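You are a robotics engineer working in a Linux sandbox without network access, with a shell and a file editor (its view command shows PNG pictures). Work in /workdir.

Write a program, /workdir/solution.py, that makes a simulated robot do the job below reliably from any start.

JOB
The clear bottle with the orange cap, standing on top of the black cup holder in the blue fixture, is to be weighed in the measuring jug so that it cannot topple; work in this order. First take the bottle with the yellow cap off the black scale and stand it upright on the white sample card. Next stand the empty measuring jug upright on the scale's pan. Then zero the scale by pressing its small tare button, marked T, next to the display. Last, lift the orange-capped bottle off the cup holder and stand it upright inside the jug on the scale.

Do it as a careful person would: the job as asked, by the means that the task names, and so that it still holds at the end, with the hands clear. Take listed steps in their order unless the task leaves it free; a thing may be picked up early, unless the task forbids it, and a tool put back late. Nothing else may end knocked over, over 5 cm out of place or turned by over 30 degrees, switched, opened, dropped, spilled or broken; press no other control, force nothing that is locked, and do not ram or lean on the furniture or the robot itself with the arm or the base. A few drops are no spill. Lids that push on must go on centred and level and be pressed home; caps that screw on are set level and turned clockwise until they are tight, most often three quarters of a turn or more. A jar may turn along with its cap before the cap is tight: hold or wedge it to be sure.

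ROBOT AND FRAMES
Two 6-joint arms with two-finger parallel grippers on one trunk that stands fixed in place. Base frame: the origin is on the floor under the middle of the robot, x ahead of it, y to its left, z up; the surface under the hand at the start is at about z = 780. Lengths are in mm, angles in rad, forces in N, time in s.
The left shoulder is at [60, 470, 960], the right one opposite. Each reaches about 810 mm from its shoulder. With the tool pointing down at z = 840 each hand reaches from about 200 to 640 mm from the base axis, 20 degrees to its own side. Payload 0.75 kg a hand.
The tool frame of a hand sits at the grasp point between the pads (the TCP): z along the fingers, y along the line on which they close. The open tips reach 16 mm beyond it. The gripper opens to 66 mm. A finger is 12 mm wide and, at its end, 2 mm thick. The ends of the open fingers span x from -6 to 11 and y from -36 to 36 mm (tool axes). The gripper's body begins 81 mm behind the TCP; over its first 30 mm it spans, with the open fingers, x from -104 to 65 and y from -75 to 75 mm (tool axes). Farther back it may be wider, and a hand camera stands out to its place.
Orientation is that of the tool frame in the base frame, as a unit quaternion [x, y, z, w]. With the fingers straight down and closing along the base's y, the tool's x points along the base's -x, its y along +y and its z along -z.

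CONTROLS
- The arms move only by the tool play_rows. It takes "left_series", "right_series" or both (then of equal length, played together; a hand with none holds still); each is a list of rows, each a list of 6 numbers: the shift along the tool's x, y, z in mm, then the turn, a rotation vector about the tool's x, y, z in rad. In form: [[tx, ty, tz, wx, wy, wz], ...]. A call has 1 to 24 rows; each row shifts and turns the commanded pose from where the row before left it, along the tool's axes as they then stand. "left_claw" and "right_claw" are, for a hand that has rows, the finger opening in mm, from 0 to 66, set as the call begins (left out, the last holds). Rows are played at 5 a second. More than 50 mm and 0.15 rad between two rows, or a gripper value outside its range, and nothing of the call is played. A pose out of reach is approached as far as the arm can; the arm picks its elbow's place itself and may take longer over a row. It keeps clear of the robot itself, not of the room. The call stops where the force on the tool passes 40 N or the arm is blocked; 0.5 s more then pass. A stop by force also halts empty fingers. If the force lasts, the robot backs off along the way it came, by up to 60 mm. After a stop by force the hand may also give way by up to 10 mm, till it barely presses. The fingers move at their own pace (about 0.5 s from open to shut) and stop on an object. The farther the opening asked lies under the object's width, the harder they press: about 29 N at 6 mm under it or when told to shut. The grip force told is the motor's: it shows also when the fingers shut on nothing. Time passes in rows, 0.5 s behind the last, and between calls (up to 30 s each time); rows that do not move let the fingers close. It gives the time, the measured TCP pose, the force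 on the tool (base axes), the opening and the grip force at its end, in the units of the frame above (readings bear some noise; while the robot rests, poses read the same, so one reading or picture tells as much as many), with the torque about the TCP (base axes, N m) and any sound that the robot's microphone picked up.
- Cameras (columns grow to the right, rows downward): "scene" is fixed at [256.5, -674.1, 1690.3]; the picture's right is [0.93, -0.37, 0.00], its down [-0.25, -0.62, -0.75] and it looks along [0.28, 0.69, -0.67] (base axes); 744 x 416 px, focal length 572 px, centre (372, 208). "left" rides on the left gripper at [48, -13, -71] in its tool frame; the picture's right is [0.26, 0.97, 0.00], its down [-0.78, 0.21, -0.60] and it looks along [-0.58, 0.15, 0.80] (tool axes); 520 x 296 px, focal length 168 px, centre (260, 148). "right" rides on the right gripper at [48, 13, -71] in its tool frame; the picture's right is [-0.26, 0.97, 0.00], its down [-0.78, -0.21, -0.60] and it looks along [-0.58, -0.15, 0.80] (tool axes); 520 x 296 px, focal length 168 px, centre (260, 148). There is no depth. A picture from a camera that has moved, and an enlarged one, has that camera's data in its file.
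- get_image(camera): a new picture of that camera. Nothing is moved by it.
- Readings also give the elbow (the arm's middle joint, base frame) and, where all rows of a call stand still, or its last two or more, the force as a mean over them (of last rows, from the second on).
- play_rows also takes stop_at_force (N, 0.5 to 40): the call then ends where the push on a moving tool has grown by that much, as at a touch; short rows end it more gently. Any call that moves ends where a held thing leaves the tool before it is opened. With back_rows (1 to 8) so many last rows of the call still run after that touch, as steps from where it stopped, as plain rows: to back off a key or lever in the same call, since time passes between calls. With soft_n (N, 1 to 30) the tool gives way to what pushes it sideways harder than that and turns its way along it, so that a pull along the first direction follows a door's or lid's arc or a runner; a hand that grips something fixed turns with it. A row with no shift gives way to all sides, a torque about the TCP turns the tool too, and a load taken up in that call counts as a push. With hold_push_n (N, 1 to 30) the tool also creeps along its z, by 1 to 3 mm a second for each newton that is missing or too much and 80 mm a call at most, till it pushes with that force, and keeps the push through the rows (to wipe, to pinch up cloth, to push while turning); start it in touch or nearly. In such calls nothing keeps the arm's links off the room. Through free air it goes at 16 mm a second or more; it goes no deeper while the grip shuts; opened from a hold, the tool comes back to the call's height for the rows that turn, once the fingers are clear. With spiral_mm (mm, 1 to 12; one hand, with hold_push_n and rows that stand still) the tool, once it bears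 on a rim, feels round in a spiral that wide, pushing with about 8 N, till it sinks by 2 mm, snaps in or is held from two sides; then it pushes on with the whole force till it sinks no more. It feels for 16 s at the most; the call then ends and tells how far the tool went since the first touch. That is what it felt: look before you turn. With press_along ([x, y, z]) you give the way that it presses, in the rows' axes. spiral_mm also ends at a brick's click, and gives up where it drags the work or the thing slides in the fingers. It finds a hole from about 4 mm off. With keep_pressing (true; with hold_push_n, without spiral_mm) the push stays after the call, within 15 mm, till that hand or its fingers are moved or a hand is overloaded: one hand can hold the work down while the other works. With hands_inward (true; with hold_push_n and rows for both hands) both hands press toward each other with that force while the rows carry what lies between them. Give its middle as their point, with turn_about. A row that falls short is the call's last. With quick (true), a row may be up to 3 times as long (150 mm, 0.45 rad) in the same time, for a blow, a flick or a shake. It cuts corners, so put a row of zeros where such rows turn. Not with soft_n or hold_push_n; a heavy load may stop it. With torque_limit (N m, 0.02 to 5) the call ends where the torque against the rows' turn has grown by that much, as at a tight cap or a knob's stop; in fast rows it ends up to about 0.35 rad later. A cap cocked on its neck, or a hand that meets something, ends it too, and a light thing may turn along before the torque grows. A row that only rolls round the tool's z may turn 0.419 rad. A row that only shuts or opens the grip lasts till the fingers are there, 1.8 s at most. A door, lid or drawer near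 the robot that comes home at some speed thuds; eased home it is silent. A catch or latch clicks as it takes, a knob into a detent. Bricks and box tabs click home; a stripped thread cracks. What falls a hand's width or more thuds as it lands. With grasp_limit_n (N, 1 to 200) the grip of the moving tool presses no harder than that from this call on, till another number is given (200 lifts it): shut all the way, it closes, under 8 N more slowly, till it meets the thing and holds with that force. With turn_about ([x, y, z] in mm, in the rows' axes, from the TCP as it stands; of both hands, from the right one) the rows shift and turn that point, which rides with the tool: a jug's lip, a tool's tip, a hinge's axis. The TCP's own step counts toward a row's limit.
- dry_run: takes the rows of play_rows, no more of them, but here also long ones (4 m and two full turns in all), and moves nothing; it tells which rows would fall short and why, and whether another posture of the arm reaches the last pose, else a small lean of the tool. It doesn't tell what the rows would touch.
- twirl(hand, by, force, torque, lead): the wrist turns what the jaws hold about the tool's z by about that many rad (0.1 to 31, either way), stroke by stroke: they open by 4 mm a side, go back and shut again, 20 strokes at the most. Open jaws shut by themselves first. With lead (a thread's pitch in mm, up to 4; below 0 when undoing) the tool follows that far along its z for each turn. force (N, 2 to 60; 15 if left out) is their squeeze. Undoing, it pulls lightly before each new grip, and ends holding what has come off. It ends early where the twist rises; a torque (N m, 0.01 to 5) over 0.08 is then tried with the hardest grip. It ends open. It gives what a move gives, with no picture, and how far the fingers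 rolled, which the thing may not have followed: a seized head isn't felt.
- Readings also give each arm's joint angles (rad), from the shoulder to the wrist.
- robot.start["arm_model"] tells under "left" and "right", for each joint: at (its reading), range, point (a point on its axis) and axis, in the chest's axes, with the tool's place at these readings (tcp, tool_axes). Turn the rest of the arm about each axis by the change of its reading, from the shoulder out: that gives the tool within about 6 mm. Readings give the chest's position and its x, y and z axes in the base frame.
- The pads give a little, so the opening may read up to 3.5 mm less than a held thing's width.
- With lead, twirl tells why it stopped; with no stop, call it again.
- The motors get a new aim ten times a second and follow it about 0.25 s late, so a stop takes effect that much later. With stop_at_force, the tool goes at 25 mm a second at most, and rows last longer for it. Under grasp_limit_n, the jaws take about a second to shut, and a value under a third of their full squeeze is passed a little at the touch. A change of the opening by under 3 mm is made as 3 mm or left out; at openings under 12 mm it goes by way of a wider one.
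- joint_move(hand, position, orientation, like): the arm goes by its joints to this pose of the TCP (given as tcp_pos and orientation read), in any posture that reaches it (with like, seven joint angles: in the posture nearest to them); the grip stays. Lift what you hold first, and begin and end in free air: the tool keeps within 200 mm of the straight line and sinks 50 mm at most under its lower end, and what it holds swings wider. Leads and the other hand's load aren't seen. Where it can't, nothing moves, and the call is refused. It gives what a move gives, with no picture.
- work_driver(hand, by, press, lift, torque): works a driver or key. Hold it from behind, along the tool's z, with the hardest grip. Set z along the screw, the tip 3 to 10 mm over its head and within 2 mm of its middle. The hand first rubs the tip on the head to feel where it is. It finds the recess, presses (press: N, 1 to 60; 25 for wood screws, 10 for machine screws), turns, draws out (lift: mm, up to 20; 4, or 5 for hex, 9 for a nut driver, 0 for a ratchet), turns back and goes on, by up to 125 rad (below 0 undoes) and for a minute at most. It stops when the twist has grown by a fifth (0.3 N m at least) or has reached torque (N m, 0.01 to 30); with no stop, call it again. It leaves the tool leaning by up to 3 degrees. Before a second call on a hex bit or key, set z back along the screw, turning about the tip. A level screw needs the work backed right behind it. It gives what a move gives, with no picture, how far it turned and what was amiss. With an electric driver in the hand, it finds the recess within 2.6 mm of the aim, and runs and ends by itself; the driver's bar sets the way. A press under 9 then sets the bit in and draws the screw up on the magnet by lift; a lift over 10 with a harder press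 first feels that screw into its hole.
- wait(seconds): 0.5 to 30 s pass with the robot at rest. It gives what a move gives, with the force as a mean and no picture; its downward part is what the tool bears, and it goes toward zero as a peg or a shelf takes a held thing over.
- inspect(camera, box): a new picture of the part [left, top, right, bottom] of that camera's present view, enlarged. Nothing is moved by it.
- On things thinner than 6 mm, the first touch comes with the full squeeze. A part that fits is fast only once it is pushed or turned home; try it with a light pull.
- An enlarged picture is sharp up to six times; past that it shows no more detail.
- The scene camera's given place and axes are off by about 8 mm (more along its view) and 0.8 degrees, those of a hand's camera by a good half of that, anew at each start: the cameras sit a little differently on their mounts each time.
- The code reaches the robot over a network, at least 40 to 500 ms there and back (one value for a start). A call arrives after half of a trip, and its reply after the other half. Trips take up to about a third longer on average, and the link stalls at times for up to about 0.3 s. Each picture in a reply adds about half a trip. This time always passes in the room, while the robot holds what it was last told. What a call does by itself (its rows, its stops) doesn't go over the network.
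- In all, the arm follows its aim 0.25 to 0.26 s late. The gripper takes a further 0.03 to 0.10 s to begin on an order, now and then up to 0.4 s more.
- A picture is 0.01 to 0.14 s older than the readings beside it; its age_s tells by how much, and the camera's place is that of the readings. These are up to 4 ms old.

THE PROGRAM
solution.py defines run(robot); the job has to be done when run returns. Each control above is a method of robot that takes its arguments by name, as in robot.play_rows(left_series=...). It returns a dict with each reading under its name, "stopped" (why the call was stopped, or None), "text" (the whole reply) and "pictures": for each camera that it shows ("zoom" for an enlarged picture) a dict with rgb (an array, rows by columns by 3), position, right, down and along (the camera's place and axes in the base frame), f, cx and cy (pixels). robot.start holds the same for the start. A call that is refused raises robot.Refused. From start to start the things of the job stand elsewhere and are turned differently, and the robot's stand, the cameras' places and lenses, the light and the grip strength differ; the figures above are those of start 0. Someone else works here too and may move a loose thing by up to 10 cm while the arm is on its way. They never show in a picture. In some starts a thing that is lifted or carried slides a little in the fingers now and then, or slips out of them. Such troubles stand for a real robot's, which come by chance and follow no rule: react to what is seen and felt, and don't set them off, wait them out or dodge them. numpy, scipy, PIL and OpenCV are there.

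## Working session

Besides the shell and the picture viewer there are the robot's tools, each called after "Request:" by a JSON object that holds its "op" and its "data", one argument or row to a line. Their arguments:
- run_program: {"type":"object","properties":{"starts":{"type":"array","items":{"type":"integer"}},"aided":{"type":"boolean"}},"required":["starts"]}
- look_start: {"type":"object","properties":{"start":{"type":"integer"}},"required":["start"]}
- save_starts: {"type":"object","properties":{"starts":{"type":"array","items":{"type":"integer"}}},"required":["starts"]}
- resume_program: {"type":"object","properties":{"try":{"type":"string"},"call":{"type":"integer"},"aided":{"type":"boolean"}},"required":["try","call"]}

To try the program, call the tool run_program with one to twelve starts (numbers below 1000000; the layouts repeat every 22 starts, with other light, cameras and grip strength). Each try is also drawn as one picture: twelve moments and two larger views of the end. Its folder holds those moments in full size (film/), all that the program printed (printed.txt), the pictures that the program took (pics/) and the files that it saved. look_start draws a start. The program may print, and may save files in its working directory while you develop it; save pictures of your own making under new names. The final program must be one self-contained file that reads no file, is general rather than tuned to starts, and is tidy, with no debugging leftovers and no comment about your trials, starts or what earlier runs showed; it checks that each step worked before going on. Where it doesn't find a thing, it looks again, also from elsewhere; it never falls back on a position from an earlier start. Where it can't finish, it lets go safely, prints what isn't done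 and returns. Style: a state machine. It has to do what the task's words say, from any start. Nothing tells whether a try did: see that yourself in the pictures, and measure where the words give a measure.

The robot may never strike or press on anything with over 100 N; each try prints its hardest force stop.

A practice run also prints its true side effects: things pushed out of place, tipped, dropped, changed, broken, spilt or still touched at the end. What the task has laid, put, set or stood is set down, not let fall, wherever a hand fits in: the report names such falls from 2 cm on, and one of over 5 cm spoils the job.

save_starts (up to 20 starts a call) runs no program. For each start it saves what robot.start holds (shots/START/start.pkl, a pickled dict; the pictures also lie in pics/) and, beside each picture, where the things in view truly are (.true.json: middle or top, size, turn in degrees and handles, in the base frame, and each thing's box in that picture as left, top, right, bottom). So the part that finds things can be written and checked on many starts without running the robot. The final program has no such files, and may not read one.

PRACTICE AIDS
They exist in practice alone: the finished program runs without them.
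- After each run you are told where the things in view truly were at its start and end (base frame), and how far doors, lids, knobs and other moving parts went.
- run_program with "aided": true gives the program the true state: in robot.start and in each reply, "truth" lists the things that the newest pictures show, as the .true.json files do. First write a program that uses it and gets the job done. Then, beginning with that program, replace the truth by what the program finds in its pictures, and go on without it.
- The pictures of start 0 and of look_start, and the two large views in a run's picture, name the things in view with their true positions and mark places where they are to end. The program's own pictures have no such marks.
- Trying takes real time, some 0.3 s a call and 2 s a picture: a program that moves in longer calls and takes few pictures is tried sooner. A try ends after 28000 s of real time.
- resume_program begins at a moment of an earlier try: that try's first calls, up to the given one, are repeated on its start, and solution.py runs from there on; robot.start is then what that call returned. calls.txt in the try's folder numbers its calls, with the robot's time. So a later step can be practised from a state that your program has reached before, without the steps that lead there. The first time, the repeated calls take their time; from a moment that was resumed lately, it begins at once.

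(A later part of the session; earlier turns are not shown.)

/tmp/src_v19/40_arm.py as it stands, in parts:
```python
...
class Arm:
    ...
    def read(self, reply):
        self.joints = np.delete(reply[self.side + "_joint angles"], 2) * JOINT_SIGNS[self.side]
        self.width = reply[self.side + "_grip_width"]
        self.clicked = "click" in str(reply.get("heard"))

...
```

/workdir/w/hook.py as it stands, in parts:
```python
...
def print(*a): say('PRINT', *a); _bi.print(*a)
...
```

Request:
{"op": "run_program", "data": {
  "starts": [143,144,145,146,147,148,149,150,151,152,153,154],
  "aided": true
}}

```text
start 143: the program ran to its end; ended at 321 s after 221 calls; force stops 0; side effects: none; picture: runs/020_start143/film.png
truly, at the start (base frame, mm): spare bottle with the yellow cap middle [398.0, -74.0, 893.0], turned -90.0 degrees; test card top [652.0, 302.0, 782.0], turned -58.0 degrees; measuring jug middle [297.0, 166.0, 852.0], turned 180.0 degrees; bench scale pan top [398.0, -74.0, 798.0], turned -90.0 degrees; bench scale tare button middle [294.0, -129.0, 799.0], slid to -0.0 (shut 0.0, open 2.0); plastic bottle middle [748.0, -284.0, 1111.0], turned 47.0 degrees; bottle cap middle [650.0, 616.0, 1000.0], turned -60.0 degrees; clamp lever middle [624.0, -295.0, 954.0], turned to 0.0 degrees (shut 0.0, open 75.0); hex key middle [520.0, -510.0, 782.0], turned -70.0 degrees; bottle cap middle [398.0, -74.0, 983.0], turned -90.0 degrees; brass thumb screw middle [636.0, -302.0, 921.0], turned to 0.0 degrees (shut 0.0, open 360.0); front hold-down finger middle [696.0, -320.0, 1019.0], turned to 0.0 degrees (shut 0.0, open 80.0)
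truly, at the end (base frame, mm): spare bottle with the yellow cap middle [658.0, 301.0, 878.0], turned -49.0 degrees; test card top [652.0, 302.0, 782.0], turned -58.0 degrees; measuring jug middle [394.0, -70.0, 870.0], turned 114.0 degrees; bench scale tare button middle [294.0, -129.0, 799.0], slid to -0.0 (shut 0.0, open 2.0); plastic bottle middle [403.0, -78.0, 897.0], turned 80.0 degrees; bottle cap middle [650.0, 616.0, 1000.0], turned -60.0 degrees; tall bottle middle [650.0, 616.0, 893.0], turned -60.0 degrees
truly, parts that move: bench scale tare button slides from 0 (shut) to 2 (open) mm: -0 at the start, -0 to 2 on the way, -0 at the end; clamp lever turns from 0 (shut) to 75 (open) degrees: 0 at the start, 0 to 0 on the way, 0 at the end; brass thumb screw turns from 0 (shut) to 360 (open) degrees: 0 at the start, 0 to 0 on the way, 0 at the end; front hold-down finger turns from 0 (shut) to 80 (open) degrees: 0 at the start, 0 to 0 on the way, 0 at the end; black star knob turns from 0 (shut) to 270 (open) degrees: 0 at the start, 0 to 0 on the way, 0 at the end; front probe tip slides from 0 (shut) to 4 (open) mm: 3.2 at the start, 3.2 to 3.3 on the way, 3.3 at the end; rear hold-down finger turns from 0 (shut) to 80 (open) degrees: -0 at the start, -0 to -0 on the way, -0 at the end; rear steel lock screw turns from 0 (shut) to 180 (open) degrees: 0 at the start, 0 to 0 on the way, 0 at the end
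The job is done.

start 144: the program ran to its end; ended at 375 s after 262 calls; force stops 0; side effects: none; picture: runs/020_start144/film.png
truly, at the start (base frame, mm): spare bottle with the yellow cap middle [398.0, -153.0, 893.0], turned -90.0 degrees; test card top [639.0, 126.0, 782.0], turned -12.0 degrees; measuring jug middle [389.0, 104.0, 852.0], turned 38.0 degrees; bench scale pan top [398.0, -153.0, 798.0], turned -90.0 degrees; bench scale tare button middle [294.0, -208.0, 799.0], slid to -0.0 (shut 0.0, open 2.0); plastic bottle middle [762.0, -393.0, 1111.0], turned 82.0 degrees; bottle cap middle [398.0, -153.0, 983.0], turned -90.0 degrees; bottle cap middle [650.0, 537.0, 1000.0], turned -60.0 degrees; bench scale middle [380.0, -153.0, 789.0], turned -90.0 degrees
truly, at the end (base frame, mm): spare bottle with the yellow cap middle [638.0, 126.0, 878.0], turned -59.0 degrees; measuring jug middle [410.0, -154.0, 870.0], turned -19.0 degrees; plastic bottle middle [397.0, -150.0, 897.0], turned 119.0 degrees; hex key middle [520.0, -610.0, 782.0], turned -70.0 degrees; clamp lever middle [624.0, -395.0, 954.0], turned to 0.0 degrees (shut 0.0, open 75.0)
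truly, parts that move: bench scale tare button slides from 0 (shut) to 2 (open) mm: -0 at the start, -0 to 2 on the way, -0 at the end; clamp lever turns from 0 (shut) to 75 (open) degrees: 0 at the start, 0 to 0 on the way, 0 at the end; brass thumb screw turns from 0 (shut) to 360 (open) degrees: 0 at the start, 0 to 0 on the way, 0 at the end; black star knob turns from 0 (shut) to 270 (open) degrees: 0 at the start, 0 to 0 on the way, 0 at the end; front probe tip slides from 0 (shut) to 4 (open) mm: 3.2 at the start, 3.2 to 3.4 on the way, 3.4 at the end; front hold-down finger turns from 0 (shut) to 80 (open) degrees: 0 at the start, 0 to 0 on the way, 0 at the end; left probe tip slides from 0 (shut) to 4 (open) mm: 3 at the start, 2.9 to 3 on the way, 2.9 at the end; rear hold-down finger turns from 0 (shut) to 80 (open) degrees: -0 at the start, -0 to -0 on the way, -0 at the end
The job is done.

start 145: the program ran to its end; ended at 309 s after 219 calls; force stops 0; side effects: none; picture: runs/020_start145/film.png
truly, at the start (base frame, mm): spare bottle with the yellow cap middle [398.0, -17.0, 893.0], turned -90.0 degrees; test card top [703.0, 304.0, 782.0], turned -103.0 degrees; measuring jug middle [441.0, 320.0, 852.0], turned -110.0 degrees; bench scale pan top [398.0, -17.0, 798.0], turned -90.0 degrees; bench scale tare button middle [294.0, -72.0, 799.0], slid to -0.0 (shut 0.0, open 2.0); plastic bottle middle [745.0, -248.0, 1111.0], turned -180.0 degrees; hex key middle [520.0, -460.0, 782.0], turned -70.0 degrees; bottle cap middle [650.0, 673.0, 1000.0], turned -60.0 degrees; clamp lever middle [624.0, -245.0, 954.0], turned to 0.0 degrees (shut 0.0, open 75.0)
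truly, at the end (base frame, mm): spare bottle with the yellow cap middle [707.0, 302.0, 878.0], turned -49.0 degrees; test card top [703.0, 304.0, 782.0], turned -103.0 degrees; measuring jug middle [412.0, -34.0, 870.0], turned -62.0 degrees; bench scale tare button middle [294.0, -72.0, 799.0], slid to -0.0 (shut 0.0, open 2.0); plastic bottle middle [407.0, -21.0, 897.0], turned -145.0 degrees; spanner middle [505.0, -670.0, 784.0], turned -96.0 degrees; hex key middle [520.0, -460.0, 782.0], turned -70.0 degrees
truly, parts that move: bench scale tare button slides from 0 (shut) to 2 (open) mm: -0 at the start, -0 to 1.9 on the way, -0 at the end; clamp lever turns from 0 (shut) to 75 (open) degrees: 0 at the start, 0 to 0 on the way, 0 at the end; brass thumb screw turns from 0 (shut) to 360 (open) degrees: 0 at the start, 0 to 0 on the way, 0 at the end; front hold-down finger turns from 0 (shut) to 80 (open) degrees: 0 at the start, 0 to 0 on the way, 0 at the end; black star knob turns from 0 (shut) to 270 (open) degrees: 0 at the start, 0 to 0 on the way, 0 at the end; rear hold-down finger turns from 0 (shut) to 80 (open) degrees: -0 at the start, -0 to -0 on the way, -0 at the end; left probe tip slides from 0 (shut) to 4 (open) mm: 2.9 at the start, 2.9 to 2.9 on the way, 2.9 at the end
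The job is done.

start 146: the program ran to its end; ended at 402 s after 220 calls; force stops 0; side effects: none; picture: runs/020_start146/film.png
truly, at the start (base frame, mm): spare bottle with the yellow cap middle [398.0, -81.0, 893.0], turned -90.0 degrees; test card top [640.0, 300.0, 782.0], turned 56.0 degrees; measuring jug middle [389.0, 167.0, 852.0], turned -169.0 degrees; bench scale pan top [398.0, -81.0, 798.0], turned -90.0 degrees; plastic bottle middle [749.0, -258.0, 1111.0], turned 41.0 degrees; bottle cap middle [650.0, 609.0, 1000.0], turned -60.0 degrees; clamp lever middle [624.0, -295.0, 954.0], turned to 0.0 degrees (shut 0.0, open 75.0); hex key middle [520.0, -510.0, 782.0], turned -70.0 degrees; bottle cap middle [398.0, -81.0, 983.0], turned -90.0 degrees; front hold-down finger middle [696.0, -320.0, 1019.0], turned to 0.0 degrees (shut 0.0, open 80.0)
truly, at the end (base frame, mm): spare bottle with the yellow cap middle [636.0, 301.0, 878.0], turned -48.0 degrees; measuring jug middle [390.0, -66.0, 870.0], turned 119.0 degrees; bench scale tare button middle [294.0, -136.0, 799.0], slid to -0.0 (shut 0.0, open 2.0); plastic bottle middle [400.0, -74.0, 897.0], turned 73.0 degrees; hex key middle [520.0, -510.0, 782.0], turned -70.0 degrees; spanner middle [505.0, -720.0, 784.0], turned -96.0 degrees
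truly, parts that move: clamp lever turns from 0 (shut) to 75 (open) degrees: 0 at the start, 0 to 0 on the way, 0 at the end; front hold-down finger turns from 0 (shut) to 80 (open) degrees: 0 at the start, 0 to 0 on the way, 0 at the end; bench scale tare button slides from 0 (shut) to 2 (open) mm: -0 at the start, -0 to 2 on the way, -0 at the end; black star knob turns from 0 (shut) to 270 (open) degrees: 0 at the start, 0 to 0 on the way, 0 at the end; brass thumb screw turns from 0 (shut) to 360 (open) degrees: 0 at the start, 0 to 0 on the way, 0 at the end; front probe tip slides from 0 (shut) to 4 (open) mm: 3.2 at the start, 3.2 to 3.4 on the way, 3.4 at the end; rear hold-down finger turns from 0 (shut) to 80 (open) degrees: -0 at the start, -0 to -0 on the way, -0 at the end
The job is done.

start 147: the program ran to its end; ended at 339 s after 229 calls; force stops 0; side effects: none; picture: runs/020_start147/film.png
truly, at the start (base frame, mm): spare bottle with the yellow cap middle [398.0, -96.0, 893.0], turned -90.0 degrees; test card top [665.0, 262.0, 782.0], turned 111.0 degrees; measuring jug middle [425.0, 236.0, 852.0], turned 81.0 degrees; bench scale pan top [398.0, -96.0, 798.0], turned -90.0 degrees; bench scale tare button middle [294.0, -151.0, 799.0], slid to -0.0 (shut 0.0, open 2.0); plastic bottle middle [742.0, -262.0, 1111.0], turned -74.0 degrees; bottle cap middle [650.0, 594.0, 1000.0], turned -60.0 degrees; clamp lever middle [624.0, -295.0, 954.0], turned to 0.0 degrees (shut 0.0, open 75.0); bottle cap middle [398.0, -96.0, 983.0], turned -90.0 degrees; hex key middle [520.0, -510.0, 782.0], turned -70.0 degrees; front hold-down finger middle [696.0, -320.0, 1019.0], turned to 0.0 degrees (shut 0.0, open 80.0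)
truly, at the end (base frame, mm): spare bottle with the yellow cap middle [666.0, 264.0, 878.0], turned -49.0 degrees; test card top [665.0, 262.0, 782.0], turned 111.0 degrees; measuring jug middle [394.0, -74.0, 870.0], turned 92.0 degrees; bench scale tare button middle [294.0, -151.0, 799.0], slid to -0.0 (shut 0.0, open 2.0); plastic bottle middle [399.0, -90.0, 897.0], turned -43.0 degrees; bottle cap middle [650.0, 594.0, 1000.0], turned -60.0 degrees; tall bottle middle [650.0, 594.0, 893.0], turned -60.0 degrees; sample bottle two middle [610.0, 714.0, 875.0], turned -98.0 degrees
truly, parts that move: bench scale tare button slides from 0 (shut) to 2 (open) mm: -0 at the start, -0 to 2 on the way, -0 at the end; clamp lever turns from 0 (shut) to 75 (open) degrees: 0 at the start, 0 to 0 on the way, 0 at the end; front hold-down finger turns from 0 (shut) to 80 (open) degrees: 0 at the start, 0 to 0 on the way, 0 at the end; brass thumb screw turns from 0 (shut) to 360 (open) degrees: 0 at the start, 0 to 0 on the way, 0 at the end; black star knob turns from 0 (shut) to 270 (open) degrees: 0 at the start, 0 to 0 on the way, 0 at the end; front probe tip slides from 0 (shut) to 4 (open) mm: 3.3 at the start, 3.3 to 3.4 on the way, 3.4 at the end; rear hold-down finger turns from 0 (shut) to 80 (open) degrees: -0 at the start, -0 to -0 on the way, -0 at the end; rear steel lock screw turns from 0 (shut) to 180 (open) degrees: 0 at the start, 0 to 0 on the way, 0 at the end
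The job is done.

start 148: the program ran to its end; ended at 290 s after 204 calls; force stops 0; side effects: none; picture: runs/020_start148/film.png
truly, at the start (base frame, mm): spare bottle with the yellow cap middle [398.0, 70.0, 893.0], turned -90.0 degrees; test card top [648.0, 290.0, 782.0], turned -93.0 degrees; measuring jug middle [362.0, 261.0, 852.0], turned 157.0 degrees; bench scale pan top [398.0, 70.0, 798.0], turned -90.0 degrees; bench scale tare button middle [294.0, 15.0, 799.0], slid to -0.0 (shut 0.0, open 2.0); plastic bottle middle [735.0, -239.0, 1111.0], turned 68.0 degrees; hex key middle [520.0, -460.0, 782.0], turned -70.0 degrees; clamp lever middle [624.0, -245.0, 954.0], turned to 0.0 degrees (shut 0.0, open 75.0); bottle cap middle [398.0, 70.0, 983.0], turned -90.0 degrees
truly, at the end (base frame, mm): spare bottle with the yellow cap middle [646.0, 286.0, 878.0], turned -58.0 degrees; test card top [648.0, 290.0, 782.0], turned -93.0 degrees; measuring jug middle [391.0, 80.0, 870.0], turned 115.0 degrees; bench scale pan top [398.0, 70.0, 798.0], turned -90.0 degrees; bench scale tare button middle [294.0, 15.0, 799.0], slid to -0.0 (shut 0.0, open 2.0); plastic bottle middle [401.0, 69.0, 897.0], turned 107.0 degrees; jug top [398.0, 67.0, 802.0], turned 115.0 degrees; spanner middle [505.0, -670.0, 784.0], turned -96.0 degrees; hex key middle [520.0, -460.0, 782.0], turned -70.0 degrees
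truly, parts that move: bench scale tare button slides from 0 (shut) to 2 (open) mm: -0 at the start, -0 to 2 on the way, -0 at the end; clamp lever turns from 0 (shut) to 75 (open) degrees: 0 at the start, 0 to 0 on the way, 0 at the end; black star knob turns from 0 (shut) to 270 (open) degrees: 0 at the start, 0 to 0 on the way, 0 at the end; brass thumb screw turns from 0 (shut) to 360 (open) degrees: 0 at the start, 0 to 0 on the way, 0 at the end; front hold-down finger turns from 0 (shut) to 80 (open) degrees: 0 at the start, 0 to 0 on the way, 0 at the end; front probe tip slides from 0 (shut) to 4 (open) mm: 3.2 at the start, 3.2 to 3.4 on the way, 3.4 at the end; rear hold-down finger turns from 0 (shut) to 80 (open) degrees: -0 at the start, -0 to -0 on the way, -0 at the end
The job is done.

start 149: the program ran to its end; ended at 306 s after 227 calls; force stops 0; side effects: none; picture: runs/020_start149/film.png
truly, at the start (base frame, mm): spare bottle with the yellow cap middle [398.0, -312.0, 893.0], turned -90.0 degrees; test card top [571.0, 70.0, 782.0], turned 114.0 degrees; measuring jug middle [287.0, -54.0, 852.0], turned -177.0 degrees; bench scale pan top [398.0, -312.0, 798.0], turned -90.0 degrees; bench scale tare button middle [294.0, -367.0, 799.0], slid to -0.0 (shut 0.0, open 2.0); plastic bottle middle [768.0, -315.0, 1111.0], turned 102.0 degrees; bottle cap middle [398.0, -312.0, 983.0], turned -90.0 degrees; bottle cap middle [650.0, 378.0, 1000.0], turned -60.0 degrees; sample bottle two middle [610.0, 498.0, 875.0], turned -98.0 degrees; clamp lever middle [624.0, -295.0, 954.0], turned to 0.0 degrees (shut 0.0, open 75.0); bench scale middle [380.0, -312.0, 789.0], turned -90.0 degrees
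truly, at the end (base frame, mm): spare bottle with the yellow cap middle [570.0, 68.0, 878.0], turned -69.0 degrees; measuring jug middle [380.0, -309.0, 870.0], turned 153.0 degrees; bench scale pan top [398.0, -312.0, 798.0], turned -90.0 degrees; plastic bottle middle [396.0, -313.0, 897.0], turned 114.0 degrees; jug top [393.0, -316.0, 802.0], turned 153.0 degrees; bottle cap middle [396.0, -313.0, 987.0], turned 114.0 degrees; hex key middle [520.0, -510.0, 782.0], turned -70.0 degrees; sample bottle two middle [610.0, 498.0, 875.0], turned -98.0 degrees; bench scale middle [380.0, -312.0, 789.0], turned -90.0 degrees; spanner middle [505.0, -720.0, 784.0], turned -96.0 degrees; bottle cap middle [650.0, 378.0, 1000.0], turned -60.0 degrees
truly, parts that move: bench scale tare button slides from 0 (shut) to 2 (open) mm: -0 at the start, -0 to 2 on the way, -0 at the end; clamp lever turns from 0 (shut) to 75 (open) degrees: 0 at the start, 0 to 0 on the way, 0 at the end; front hold-down finger turns from 0 (shut) to 80 (open) degrees: 0 at the start, 0 to 0 on the way, 0 at the end; black star knob turns from 0 (shut) to 270 (open) degrees: 0 at the start, 0 to 0 on the way, 0 at the end; brass thumb screw turns from 0 (shut) to 360 (open) degrees: 0 at the start, 0 to 0 on the way, 0 at the end; front probe tip slides from 0 (shut) to 4 (open) mm: 3.2 at the start, 3.2 to 3.4 on the way, 3.4 at the end; left probe tip slides from 0 (shut) to 4 (open) mm: 3 at the start, 2.9 to 3 on the way, 2.9 at the end; rear hold-down finger turns from 0 (shut) to 80 (open) degrees: -0 at the start, -0 to -0 on the way, -0 at the end
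The job is done.

start 150: the program ran to its end; ended at 373 s after 229 calls; force stops 0; side effects: none; picture: runs/020_start150/film.png
truly, at the start (base frame, mm): spare bottle with the yellow cap middle [398.0, -202.0, 893.0], turned -90.0 degrees; test card top [582.0, 239.0, 782.0], turned -8.0 degrees; measuring jug middle [375.0, 41.0, 852.0], turned -168.0 degrees; bench scale pan top [398.0, -202.0, 798.0], turned -90.0 degrees; bench scale tare button middle [294.0, -257.0, 799.0], slid to -0.0 (shut 0.0, open 2.0); plastic bottle middle [744.0, -256.0, 1111.0], turned -106.0 degrees; jug top [389.0, 44.0, 784.0], turned -168.0 degrees; bottle cap middle [398.0, -202.0, 983.0], turned -90.0 degrees; bottle cap middle [650.0, 488.0, 1000.0], turned -60.0 degrees; clamp lever middle [624.0, -295.0, 954.0], turned to 0.0 degrees (shut 0.0, open 75.0); bench scale middle [380.0, -202.0, 789.0], turned -90.0 degrees; tall bottle middle [650.0, 488.0, 893.0], turned -60.0 degrees; sample bottle two middle [610.0, 608.0, 875.0], turned -98.0 degrees
truly, at the end (base frame, mm): spare bottle with the yellow cap middle [580.0, 235.0, 878.0], turned -51.0 degrees; measuring jug middle [394.0, -183.0, 870.0], turned 109.0 degrees; bench scale tare button middle [294.0, -257.0, 799.0], slid to -0.0 (shut 0.0, open 2.0); plastic bottle middle [403.0, -193.0, 897.0], turned -84.0 degrees; hex key middle [520.0, -510.0, 782.0], turned -70.0 degrees; bottle cap middle [403.0, -193.0, 987.0], turned -84.0 degrees; spanner middle [505.0, -720.0, 784.0], turned -96.0 degrees
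truly, parts that move: bench scale tare button slides from 0 (shut) to 2 (open) mm: -0 at the start, -0 to 2 on the way, -0 at the end; clamp lever turns from 0 (shut) to 75 (open) degrees: 0 at the start, 0 to 0 on the way, 0 at the end; brass thumb screw turns from 0 (shut) to 360 (open) degrees: 0 at the start, 0 to 0 on the way, 0 at the end; black star knob turns from 0 (shut) to 270 (open) degrees: 0 at the start, 0 to 0 on the way, 0 at the end; front probe tip slides from 0 (shut) to 4 (open) mm: 3.2 at the start, 3.2 to 3.4 on the way, 3.4 at the end; front hold-down finger turns from 0 (shut) to 80 (open) degrees: 0 at the start, 0 to 0 on the way, 0 at the end; left probe tip slides from 0 (shut) to 4 (open) mm: 3 at the start, 3 to 3 on the way, 3 at the end; rear hold-down finger turns from 0 (shut) to 80 (open) degrees: -0 at the start, -0 to -0 on the way, -0 at the end
The job is done.

start 151: the program ran to its end; ended at 378 s after 275 calls; force stops 1, the hardest at 40 N; side effects: none; picture: runs/020_start151/film.png
truly, at the start (base frame, mm): spare bottle with the yellow cap middle [398.0, -244.0, 893.0], turned -90.0 degrees; test card top [554.0, 42.0, 782.0], turned -27.0 degrees; measuring jug middle [357.0, 30.0, 852.0], turned 140.0 degrees; bench scale pan top [398.0, -244.0, 798.0], turned -90.0 degrees; bench scale tare button middle [294.0, -299.0, 799.0], slid to -0.0 (shut 0.0, open 2.0); plastic bottle middle [761.0, -350.0, 1111.0], turned 144.0 degrees; jug top [368.0, 21.0, 784.0], turned 140.0 degrees; bottle cap middle [398.0, -244.0, 983.0], turned -90.0 degrees; bottle cap middle [650.0, 446.0, 1000.0], turned -60.0 degrees; sample bottle two middle [610.0, 566.0, 875.0], turned -98.0 degrees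; bench scale middle [380.0, -244.0, 789.0], turned -90.0 degrees; tall bottle middle [650.0, 446.0, 893.0], turned -60.0 degrees
truly, at the end (base frame, mm): spare bottle with the yellow cap middle [554.0, 43.0, 878.0], turned -77.0 degrees; test card top [554.0, 42.0, 782.0], turned -27.0 degrees; measuring jug middle [398.0, -229.0, 870.0], turned 91.0 degrees; bench scale pan top [398.0, -244.0, 798.0], turned -90.0 degrees; bench scale tare button middle [294.0, -299.0, 799.0], slid to -0.0 (shut 0.0, open 2.0); plastic bottle middle [402.0, -237.0, 897.0], turned 167.0 degrees; jug top [398.0, -244.0, 802.0], turned 91.0 degrees; bottle cap middle [650.0, 446.0, 1000.0], turned -60.0 degrees; sample bottle two middle [610.0, 566.0, 875.0], turned -98.0 degrees; sample bottle one middle [610.0, 676.0, 875.0], turned -80.0 degrees
truly, parts that move: bench scale tare button slides from 0 (shut) to 2 (open) mm: -0 at the start, -0 to 2 on the way, -0 at the end; clamp lever turns from 0 (shut) to 75 (open) degrees: 0 at the start, 0 to 0 on the way, 0 at the end; front hold-down finger turns from 0 (shut) to 80 (open) degrees: 0 at the start, 0 to 0 on the way, 0 at the end; brass thumb screw turns from 0 (shut) to 360 (open) degrees: 0 at the start, 0 to 0 on the way, 0 at the end; black star knob turns from 0 (shut) to 270 (open) degrees: 0 at the start, 0 to 0 on the way, 0 at the end; front probe tip slides from 0 (shut) to 4 (open) mm: 3.3 at the start, 3.3 to 3.4 on the way, 3.4 at the end; left probe tip slides from 0 (shut) to 4 (open) mm: 3 at the start, 3 to 3 on the way, 3 at the end; rear hold-down finger turns from 0 (shut) to 80 (open) degrees: -0 at the start, -0 to -0 on the way, -0 at the end
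Setback in tare: the right arm was stopped: stopped in row 8 (right hand): the force on the tool passed its limit at 40 N (the readings are from after the stop); the commanded pose is now the measured one
The job is done.

start 152: the program ran to its end; ended at 397 s after 223 calls; force stops 0; side effects: none; picture: runs/020_start152/film.png
truly, at the start (base frame, mm): spare bottle with the yellow cap middle [311.0, -180.0, 893.0], turned -90.0 degrees; test card top [657.0, 111.0, 782.0], turned -11.0 degrees; measuring jug middle [351.0, 148.0, 852.0], turned -139.0 degrees; bench scale pan top [311.0, -180.0, 798.0], turned -90.0 degrees; plastic bottle middle [775.0, -351.0, 1111.0], turned 41.0 degrees; bottle cap middle [563.0, 510.0, 1000.0], turned -60.0 degrees; bottle cap middle [311.0, -180.0, 983.0], turned -90.0 degrees; tall bottle middle [563.0, 510.0, 893.0], turned -60.0 degrees; clamp lever middle [624.0, -345.0, 954.0], turned to 0.0 degrees (shut 0.0, open 75.0); sample bottle two middle [523.0, 630.0, 875.0], turned -98.0 degrees; front hold-down finger middle [696.0, -370.0, 1019.0], turned to 0.0 degrees (shut 0.0, open 80.0); black star knob middle [669.0, -326.0, 960.0], turned to 0.0 degrees (shut 0.0, open 270.0); hex key middle [520.0, -560.0, 782.0], turned -70.0 degrees
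truly, at the end (base frame, mm): spare bottle with the yellow cap middle [655.0, 112.0, 878.0], turned -53.0 degrees; test card top [657.0, 111.0, 782.0], turned -11.0 degrees; measuring jug middle [293.0, -176.0, 870.0], turned -169.0 degrees; plastic bottle middle [311.0, -171.0, 897.0], turned 81.0 degrees; hex key middle [520.0, -560.0, 782.0], turned -70.0 degrees; bottle cap middle [311.0, -171.0, 987.0], turned 81.0 degrees; clamp lever middle [624.0, -345.0, 954.0], turned to 0.0 degrees (shut 0.0, open 75.0)
truly, parts that move: clamp lever turns from 0 (shut) to 75 (open) degrees: 0 at the start, 0 to 0 on the way, 0 at the end; front hold-down finger turns from 0 (shut) to 80 (open) degrees: 0 at the start, 0 to 0 on the way, 0 at the end; black star knob turns from 0 (shut) to 270 (open) degrees: 0 at the start, 0 to 0 on the way, 0 at the end; bench scale tare button slides from 0 (shut) to 2 (open) mm: -0 at the start, -0 to 2 on the way, -0 at the end; brass thumb screw turns from 0 (shut) to 360 (open) degrees: 0 at the start, 0 to 0 on the way, 0 at the end; front probe tip slides from 0 (shut) to 4 (open) mm: 3.3 at the start, 3.3 to 3.4 on the way, 3.4 at the end; rear hold-down finger turns from 0 (shut) to 80 (open) degrees: -0 at the start, -0 to -0 on the way, -0 at the end; rear steel lock screw turns from 0 (shut) to 180 (open) degrees: 0 at the start, 0 to 0 on the way, 0 at the end
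The job is done.

start 153: the program ran to its end; ended at 300 s after 205 calls; force stops 0; side effects: none; picture: runs/020_start153/film.png
truly, at the start (base frame, mm): spare bottle with the yellow cap middle [398.0, -23.0, 893.0], turned -90.0 degrees; test card top [569.0, 169.0, 782.0], turned -165.0 degrees; measuring jug middle [360.0, 305.0, 852.0], turned -27.0 degrees; bench scale pan top [398.0, -23.0, 798.0], turned -90.0 degrees; bench scale tare button middle [294.0, -78.0, 799.0], slid to -0.0 (shut 0.0, open 2.0); plastic bottle middle [767.0, -274.0, 1111.0], turned -121.0 degrees; jug top [347.0, 312.0, 784.0], turned -27.0 degrees; clamp lever middle [624.0, -295.0, 954.0], turned to 0.0 degrees (shut 0.0, open 75.0); bottle cap middle [650.0, 667.0, 1000.0], turned -60.0 degrees; hex key middle [520.0, -510.0, 782.0], turned -70.0 degrees; front hold-down finger middle [696.0, -320.0, 1019.0], turned to 0.0 degrees (shut 0.0, open 80.0)
truly, at the end (base frame, mm): spare bottle with the yellow cap middle [567.0, 169.0, 878.0], turned -65.0 degrees; test card top [569.0, 169.0, 782.0], turned -165.0 degrees; measuring jug middle [407.0, -35.0, 870.0], turned -50.0 degrees; bench scale tare button middle [294.0, -78.0, 799.0], slid to -0.0 (shut 0.0, open 2.0); plastic bottle middle [400.0, -24.0, 897.0], turned -85.0 degrees; hex key middle [520.0, -510.0, 782.0], turned -70.0 degrees; spanner middle [505.0, -720.0, 784.0], turned -96.0 degrees
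truly, parts that move: bench scale tare button slides from 0 (shut) to 2 (open) mm: -0 at the start, -0 to 2 on the way, -0 at the end; clamp lever turns from 0 (shut) to 75 (open) degrees: 0 at the start, 0 to 0 on the way, 0 at the end; front hold-down finger turns from 0 (shut) to 80 (open) degrees: 0 at the start, 0 to 0 on the way, 0 at the end; black star knob turns from 0 (shut) to 270 (open) degrees: 0 at the start, 0 to 0 on the way, 0 at the end; brass thumb screw turns from 0 (shut) to 360 (open) degrees: 0 at the start, 0 to 0 on the way, 0 at the end; front probe tip slides from 0 (shut) to 4 (open) mm: 3.2 at the start, 3.2 to 3.4 on the way, 3.4 at the end; left probe tip slides from 0 (shut) to 4 (open) mm: 3 at the start, 2.9 to 3 on the way, 2.9 at the end; rear hold-down finger turns from 0 (shut) to 80 (open) degrees: -0 at the start, -0 to -0 on the way, -0 at the end
The job is done.

start 154: the program ran to its end; ended at 352 s after 220 calls; force stops 0; side effects: none; picture: runs/020_start154/film.png
truly, at the start (base frame, mm): spare bottle with the yellow cap middle [398.0, 43.0, 893.0], turned -90.0 degrees; test card top [629.0, 194.0, 782.0], turned -140.0 degrees; measuring jug middle [388.0, 384.0, 852.0], turned 108.0 degrees; bench scale pan top [398.0, 43.0, 798.0], turned -90.0 degrees; bench scale tare button middle [294.0, -12.0, 799.0], slid to -0.0 (shut 0.0, open 2.0); plastic bottle middle [740.0, -281.0, 1111.0], turned 44.0 degrees; bottle cap middle [398.0, 43.0, 983.0], turned -90.0 degrees; clamp lever middle [624.0, -295.0, 954.0], turned to 0.0 degrees (shut 0.0, open 75.0); hex key middle [520.0, -510.0, 782.0], turned -70.0 degrees; brass thumb screw middle [636.0, -302.0, 921.0], turned to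 0.0 degrees (shut 0.0, open 360.0); front hold-down finger middle [696.0, -320.0, 1019.0], turned to 0.0 degrees (shut 0.0, open 80.0)
truly, at the end (base frame, mm): spare bottle with the yellow cap middle [631.0, 191.0, 878.0], turned -65.0 degrees; test card top [629.0, 194.0, 782.0], turned -140.0 degrees; measuring jug middle [396.0, 50.0, 870.0], turned 117.0 degrees; bench scale tare button middle [294.0, -12.0, 799.0], slid to -0.0 (shut 0.0, open 2.0); plastic bottle middle [404.0, 41.0, 897.0], turned 85.0 degrees; bottle cap middle [650.0, 733.0, 1000.0], turned -60.0 degrees
truly, parts that move: bench scale tare button slides from 0 (shut) to 2 (open) mm: -0 at the start, -0 to 2 on the way, -0 at the end; clamp lever turns from 0 (shut) to 75 (open) degrees: 0 at the start, 0 to 0 on the way, 0 at the end; brass thumb screw turns from 0 (shut) to 360 (open) degrees: 0 at the start, 0 to 0 on the way, 0 at the end; front hold-down finger turns from 0 (shut) to 80 (open) degrees: 0 at the start, 0 to 0 on the way, 0 at the end; black star knob turns from 0 (shut) to 270 (open) degrees: 0 at the start, 0 to 0 on the way, 0 at the end; front probe tip slides from 0 (shut) to 4 (open) mm: 3.2 at the start, 3.2 to 3.2 on the way, 3.2 at the end; rear hold-down finger turns from 0 (shut) to 80 (open) degrees: -0 at the start, -0 to -0 on the way, -0 at the end; rear steel lock screw turns from 0 (shut) to 180 (open) degrees: 0 at the start, 0 to 0 on the way, 0 at the end
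The job is done.
```

```bash
cd /workdir; python3 w/rep.py 020 | cut -c1-420; grep -n -B12 -A14 STOPPED runs/020_start151/log.txt | cut -c1-330
```

```text
020_start143 Y6 J8 O4 apY@38 pk li ca TILT Y 5 in carry pd apJ@81 pk li SLID J [3, -2, -19, 1, -1] ca pd tare@117 <click> apO@148 pk li ca pd review@216 "ok" t321 n221 cpu50 Fmax27
020_start144 Y1 J4 O1 apY@36 pk li ca pd apJ@94 pk MOVED J in pick_up [25, -58, 0, 0, 0] apJ@107 pk li ca pd apJ@149 tare@154 <click> apO@184 pk li ca pd review@258 "ok" t375 n262 cpu53 Fmax25
020_start145 Y5 J7 O3 apY@35 pk li ca pd apJ@74 pk MOVED J in pick_up [0, -8, 5, -8, 5] TILT J 5 in pick_up li ca pd tare@116 <click> apO@146 pk li ca pd review@215 "ok" t309 n219 cpu50 Fmax23
020_start146 Y4 J3 O4 apY@38 pk li ca pd apJ@79 pk li ca pd tare@118 <click> apO@149 pk li ca pd review@216 "ok" t401 n220 cpu46 Fmax22
020_start147 Y2 J8 O5 apY@42 pk li ca pd apJ@78 pk li ca pd tare@120 <click> apO@154 pk li ca pd review@224 "ok" t338 n229 cpu55 Fmax24
020_start148 Y4 J3 O4 apY@36 pk li ca pd apJ@69 pk li ca pd tare@104 <click> apO@134 pk li ca pd review@199 "ok" t289 n204 cpu46 Fmax24
020_start149 Y1 J5 O2 apY@38 pk li ca pd apJ@95 pk li ca pd tare@134 <click> apO@160 pk li ca pd review@223 "ok" t306 n227 cpu49 Fmax26
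020_start150 Y4 J5 O6 apY@37 pk li ca pd apJ@93 pk li ca SLID J [3, 10, 0, 0, 0] pd tare@131 <click> apO@160 pk li ca pd review@225 "ok" t373 n229 cpu49 Fmax30
020_start151 Y1 J1 O8 apY@38 pk li ca pd apJ@84 pk li ca pd tare@129 MOVED J in tare [-11, -27, -1, 0, 0] "!tare: the right arm was stopped: stopped in row 8 (right hand):" recover@133 apJ@139 pk li ca pd tare@172 <click> apO@202 pk li ca pd review@270 "ok" t378 n275 cpu60 Fmax32
020_start152 Y2 J8 O4 apY@37 pk li ca pd apJ@81 pk TILT J 5 in pick_up li ca pd tare@127 <click> apO@153 pk li ca pd review@219 "ok" t397 n223 cpu45 Fmax26
020_start153 Y2 J1 O2 apY@36 pk li ca pd apJ@70 pk li ca pd tare@110 <click> apO@138 pk li ca pd review@201 "ok" t300 n205 cpu48 Fmax26
020_start154 Y3 J7 O4 apY@37 pk li ca pd apJ@79 pk MOVED J in pick_up [7, -4, 2, -7, 2] li ca TILT J 5 in carry pd tare@117 <click> apO@148 pk li ca pd review@215 "ok" t352 n220 cpu48 Fmax25
167-   claw 9.4 9.3 miss [-0.4  0.1  1.2]
168-   claw 66.0 65.7 miss [0.1 0.4 1.3]
169-   glide r [357.0, -206.0, 961.0] p15 t15 miss [-0.9 -0.4  1.3] w 65.7 c 125 q3 1.91 F 10
170-   glide r [346.0, -216.0, 1014.0] p15 t15 miss [-0.9  1.3  0.6] w 65.7 c 126 q3 1.84 F 10
171-  look right c 129 seen SCJYO Js+1.75/1.0 Jz+1.37/1.0 Sh-0.36/0.7 Ch+1.33/1.0 Jh+1.03/0.9 Yh+1.01/1.0
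172-    new sJ[-0.1, 0.0, -0.4] rC[-0.2, -0.3, 0.1] rJ[-0.1, 0.1, -0.4] rY[0.3, -0.4, -0.2] rms [0.29, 0.35, 0.4]
173-    at S[298, -241, 798, 0] C[556, 44, 782, 158] J[403, -236, 943, 90] Y[556, 45, 966, 0] O[759, -349, 1199, 0]
174-    err [ 0.6 -1.  -1.5] [-0.8 -0.2 -0.   2.4 -0.5  0.8 -0.  -0.1  0. ] mount [1.9 4.2 2.2] 1.76
175-== tare - t=168 call=129 cpu=39 
176-   glide r [346.0, -216.0, 1120.0] p15 t15 miss [ 0.5  1.  -1.4] w 65.7 c 130 q3 1.49 F 19
177-   jump r [316.0, -285.0, 1120.0] p36 t30 miss [-2.  -0.4  5.4]
178-      truth J [387.0, -252.0, 870.0, 90.0, 0.0, 798.0] 
179:  STOPPED play_rows stopped in row 8 (right hand): the force on the tool passed its limit at 40 N (the readings are from after the stop); the commanded pose is now the measured one [] [([0.353, -0.379, 0.0, 2.503, 0.773, 0.641, -1.447], [-2.9, -1.1, -1.9], 65.4)]
180-      truth J [393.0, -248.0, 870.0, 91.0, 0.0, 798.0] 
181-PRINT Setback in tare: the right arm was stopped: stopped in row 8 (right hand): the force on the tool passed its limit at 40 N (the readings are from after the stop); the commanded pose is now the measured one
182-== recover - t=183 call=133 cpu=40 
183-   glide r [309.0, -292.0, 983.0] p36 t30 miss [1.5 0.5 7.6] w 65.7 c 134 q3 2.35 F 15
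184-   glide r [317.0, -286.0, 1120.0] p36 t30 miss [-1.1 -0.8  1.3] w 65.7 c 135 q3 1.93 F 15
185-   jump r [142.0, -696.0, 1120.0] p0 t0 miss [ 1.  -0.3 -4.4]
186-   jump l [278.0, 571.0, 1120.0] p0 t0 miss [-0.3 -0.3  2.1]
187-    put J [ 397.2 -259.8  943.2   90.3]
188-  look None c 139 seen SCJYO Js+1.75/1.0 Jz+1.33/1.0
189-    new sJ[0.0, 0.0, -0.4] rms [0.29, 0.34, 0.4]
190-    at S[298, -241, 798, 0] C[556, 44, 782, 158] J[397, -260, 943, 90] Y[556, 45, 966, 0] O[759, -349, 1199, 0]
191-== approach J t=193 call=139 cpu=42 
192-   jump r [346.0, -226.0, 1120.0] p0 t15 miss [ 1.2 -0.6 -6.2]
193-   glide r [349.0, -223.0, 1015.0] p0 t15 miss [ 0.1  1.4 -0.8] w 65.7 c 142 q3 1.63 F 22
```

```bash
cd /workdir; ls runs/020_start151/film; sed -n 128,136p runs/020_start151/calls.txt | cut -c1-400; sed -n '/tare - t=2/,/claw/p' runs/020_start151/log.txt | cut -c1-200; python3 - <<'E'
exec(open('/workdir/w/dev.py').read())
print(sorted(glob.glob('runs/020_start151/v1[2-8]*'))) 
E
```

```text
00_0s.png
01_29s.png
02_51s.png
03_62s.png
04_94s.png
05_126s.png
06_168s.png
07_218s.png
08_284s.png
09_310s.png
10_354s.png
11_378s.png
128 168.4 s inspect
129 169.1 s get_image
130 174.0 s play_rows
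131 175.3 s joint_move
132 180.8 s play_rows
133 182.9 s play_rows
134 185.9 s play_rows
135 189.7 s play_rows
136 192.2 s joint_move
== tare - t=236 call=172 cpu=49 
   glide r [339.0, -219.0, 1120.0] p0 t15 miss [-0.5 -0.2  0.9] w 66.0 c 173 q3 1.28 F 10
   jump r [316.0, -285.0, 1120.0] p36 t30 miss [-1.5 -1.   3.3]
   glide r [296.0, -299.0, 885.0] p36 t30 miss [ 0.1 -0.5  1.7] w 66.0 c 176 q3 2.61 F 15
  look right c 178 seen SCJYO Ss-1.01/1.0 Sh+1.30/0.9 Ch-0.51/0.0 Jh-0.48/0.0 Yh-0.01/1.0
    new rS[0.3, -0.0, -0.4] rms [0.29, 0.33, 0.38]
    at S[297, -241, 798, -1] C[556, 45, 782, 158] J[401, -241, 943, 91] Y[555, 45, 966, 0] O[759, -349, 1199, 0]
    err [ 0.4 -1.1 -1. ] [-0.7 -0.2  0.   2.5 -0.5  0.9  0.  -0.1  0. ] mount [1.9 4.2 2.2] 1.76
   claw 0.0 0.0 miss [ 0.4 -1.4  0.7]
['runs/020_start151/v127_scene.pkl', 'runs/020_start151/v128_scene_z.pkl', 'runs/020_start151/v129_right.pkl', 'runs/020_start151/v138_scene.pkl', 'runs/020_start151/v139_scene_z.pkl', 'runs/020_start151/v143_scene.pkl', 'runs/020_start151/v144_right.pkl', 'runs/020_start151/v146_scene.pkl', 'runs/020_start151/v154_scene.pkl', 'runs/020_start151/v170_scene.pkl', 'runs/020_start151/v171_scene_z.pkl', 'runs/020_start151/v172_right.pkl', 'runs/020_start151/v177_scene.pkl', 'runs/020_start151/v178_right.pkl']
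```

View /workdir/runs/020_start151/film.png

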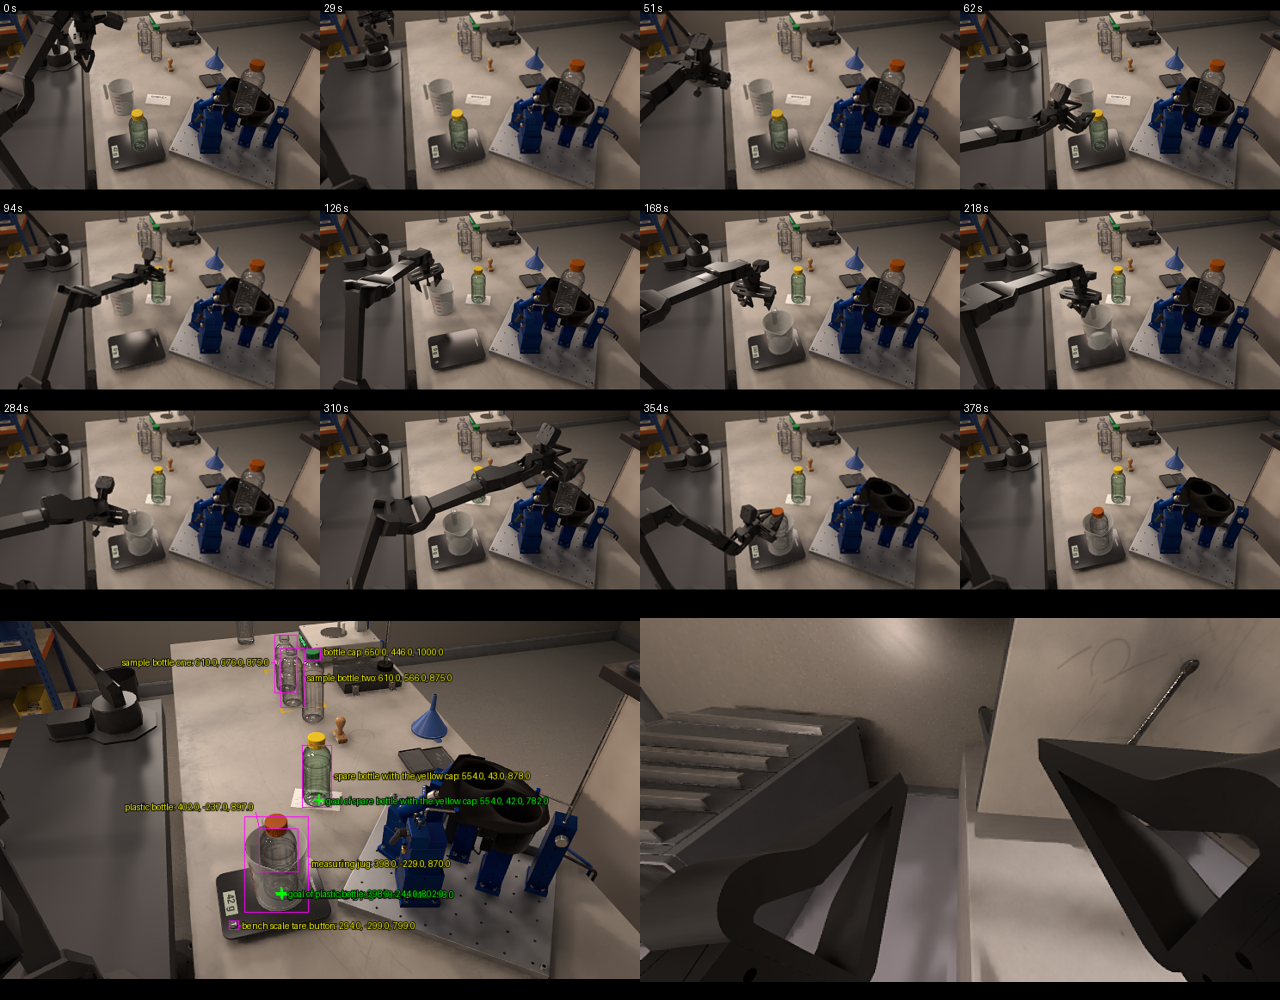

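```bash
cd /workdir; python3 - <<'E'
import glob,re,ast,numpy as np
for d in sorted(glob.glob('runs/01[2-9]*')+glob.glob('runs/02*')):
    try: L=open(d+'/log.txt').read().split('\n')
    except: continue
    T={};ph=st='';last=None
    for i,l in enumerate(L):
        if l.startswith('=='): w=l.split();ph,st,tt=w[1],w[2],w[3]
        elif l.startswith(('   glide','   jump')): last=l
        elif l.startswith('      truth'):
            k=l.split()[1];v=np.array(ast.literal_eval(l[l.index('['):l.index(']')+1]))
            mine=st==k and ph in('lift','carry','put_down','put_back')
            if k in T and not mine and np.abs(v-T[k])[:2].max()>12:
                nx=next((x for x in L[i:] if x.startswith(('   glide','   jump'))),'')
                P=lambda x:np.array(ast.literal_eval(x[x.index('['):x.index(']')+1]))
                print(d[5:],ph,st,tt,k,(v-T[k])[:5].astype(int).tolist(),'dist',[int(np.linalg.norm(P(x)-T[k][:3])) for x in(last,nx) if x], last.split()[1],nx.split()[1] if nx else '')
            T[k]=v
E
```

```text
012_start10 clear_scale t=54 call=35 Y [85, 128, -2, 7, 0] dist [93, 388] r r
012_start10 clear_scale t=54 call=35 Y [79, 121, -2, 4, 1] dist [179, 242] r r
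012_start10 clear_scale t=54 call=35 Y [45, 64, -3, 2, 0] dist [312, 125] r r
012_start10 place_jug t=114 call=68 J [-50, 39, 0, -1, 0] dist [291, 140] r r
012_start10 place_jug t=132 call=75 J [23, -94, 9, -26, -1] dist [81, 312] r r
012_start10 place_jug t=132 call=75 J [34, -150, 2, -41, 0] dist [80, 217] r r
012_start10 place_jug t=132 call=75 J [5, -21, 0, -6, 0] dist [215, 85] r r
012_start10 place_bottle t=227 call=125 O [-42, -12, 3, 0, 1] dist [90, 119] r r
012_start10 place_bottle t=227 call=125 O [-139, 5, 22, 5, -1] dist [105, 314] r r
012_start10 place_bottle t=227 call=125 O [-156, 15, 1, 10, 0] dist [155, 178] r r
012_start14 clear_scale t=57 call=36 Y [111, 173, 12, 18, -1] dist [103, 467] l l
012_start14 clear_scale t=57 call=36 Y [133, 211, -2, 25, 0] dist [220, 266] l l
012_start14 place_jug t=110 call=65 J [10, -118, 6, 321, -1] dist [82, 244] l l
012_start14 place_jug t=110 call=65 J [-7, -110, -3, -32, 0] dist [99, 140] l l
012_start14 place_bottle t=206 call=115 O [-38, -12, 0, 1, 2] dist [94, 120] r r
012_start14 place_bottle t=206 call=115 O [-123, 72, 23, 10, -1] dist [112, 380] r r
012_start14 place_bottle t=206 call=115 O [-188, 114, 2, 21, 0] dist [163, 238] r r
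012_start15 clear_scale t=56 call=36 Y [122, 166, 4, 18, 0] dist [100, 454] l l
012_start15 clear_scale t=56 call=36 Y [141, 188, 1, 22, 0] dist [226, 256] l l
012_start15 place_jug t=109 call=66 J [-15, -136, 5, 13, 1] dist [81, 284] l l
012_start15 place_jug t=109 call=66 J [-14, -115, -2, 12, 0] dist [175, 153] l l
012_start15 place_jug t=109 call=66 J [-5, -68, -1, 9, 0] dist [285, 71] l l
012_start15 place_bottle t=215 call=122 O [-44, -13, 15, -1, 0] dist [89, 118] r r
012_start15 place_bottle t=215 call=122 O [-130, 65, 8, 10, 0] dist [92, 350] r r
012_start15 place_bottle t=215 call=122 O [-162, 95, 3, 19, 1] dist [169, 210] r r
012_start17 clear_scale t=58 call=36 Y [67, 142, 0, 12, 0] dist [92, 425] r r
012_start17 clear_scale t=58 call=36 Y [76, 159, -6, 7, 0] dist [184, 274] r r
012_start17 clear_scale t=58 call=36 Y [33, 80, -3, 3, 0] dist [350, 127] r r
012_start17 place_jug t=116 call=67 J [47, -120, 12, 338, -1] dist [100, 337] r r
012_start17 place_jug t=116 call=67 J [54, -123, 2, -27, 0] dist [97, 209] r r
012_start17 place_bottle t=345 call=177 O [-42, -10, 14, 0, 1] dist [94, 121] r r
012_start17 place_bottle t=345 call=177 O [-127, 2, 15, 3, 0] dist [98, 386] r r
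012_start17 place_bottle t=345 call=177 O [-178, 2, -2, 8, 0] dist [151, 261] r r
012_start17 recover t=394 call=197 O [-27, 12, -255, 10, 0] dist [315, 115] r r
012_start2 clear_scale t=54 call=35 Y [64, 119, 15, 10, 0] dist [108, 415] l l
012_start2 clear_scale t=54 call=35 Y [124, 231, 2, 22, 0] dist [162, 282] l l
012_start2 place_jug t=108 call=66 J [6, 63, 0, -1, 0] dist [345, 140] r r
012_start2 place_jug t=307 call=156 J [5, -13, -21, -1, 0] dist [100, 128] r r
012_start20 clear_scale t=60 call=35 Y [204, 174, 17, 22, -1] dist [110, 469] l l
012_start20 clear_scale t=60 call=35 Y [138, 115, -2, 15, 1] dist [279, 209] l l
012_start20 place_jug t=119 call=66 J [-9, -149, 9, 304, 0] dist [87, 343] l l
012_start20 place_jug t=119 call=66 J [-20, -110, -2, -30, 0] dist [134, 201] l l
012_start20 place_jug t=119 call=66 J [-11, -52, -1, -13, 0] dist [238, 108] l l
012_start21 clear_scale t=56 call=36 Y [167, 189, 1, 25, 0] dist [95, 269] l l
012_start21 place_jug t=103 call=65 J [-33, -68, 0, 1, 0] dist [275, 142] l l
012_start21 place_jug t=114 call=71 J [36, -119, -8, -2, -1] dist [75, 247] l l
012_start21 place_jug t=114 call=71 J [39, -116, -4, 0, 0] dist [179, 135] l l
012_start21 place_jug t=114 call=71 J [10, -28, -1, 1, 0] dist [296, 74] l l
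012_start21 place_bottle t=255 call=145 O [-36, -9, -6, 0, 2] dist [92, 121] r r
012_start21 place_bottle t=255 call=145 O [-164, 127, 22, 16, -2] dist [117, 424] r r
012_start21 place_bottle t=255 call=145 O [-159, 131, 1, 21, 0] dist [228, 221] r r
012_start5 clear_scale t=70 call=40 Y [204, 129, 10, 18, 0] dist [105, 260] l l
012_start5 clear_scale t=70 call=40 Y [87, 196, 4, 17, 0] dist [95, 258] l l
012_start5 clear_scale t=70 call=40 Y [12, 28, -2, 2, -1] dist [235, 94] l l
012_start5 place_jug t=144 call=77 J [-14, -112, 17, -4, -1] dist [102, 240] r r
012_start5 place_jug t=144 call=77 J [-20, -112, 4, -7, 1] dist [145, 140] r r
012_start5 place_bottle t=260 call=127 O [-43, -11, 17, 0, 0] dist [92, 122] r r
012_start5 place_bottle t=260 call=127 O [-146, 56, 9, 10, 0] dist [93, 336] r r
012_start5 place_bottle t=260 call=127 O [-151, 62, 3, 16, 0] dist [173, 186] r r
015_start17 pick_up J t=133 J [63, -11, 0, 3, 0] dist [164, 115] r r
017_start108 pick_up J t=129 J [-47, -35, 0, 0, 0] dist [149, 110] l l
017_start109 pick_up J t=154 J [-18, -96, 0, 2, 0] dist [163, 116] l l
018_start121 approach J t=107 J [10, 18, -1, -1, 0] dist [154, 273] l l
018_start121 approach J t=107 J [32, 53, 0, -1, 0] dist [163, 279] l l
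019_start142 pick_up J t=144 J [-82, -38, 0, 1, 0] dist [161, 110] r r
020_start144 pick_up J t=139 J [25, -58, 0, 0, 0] dist [152, 106] r r
020_start151 tare - t=168 J [-11, -27, -1, 0, 0] dist [268, 157] r r
```

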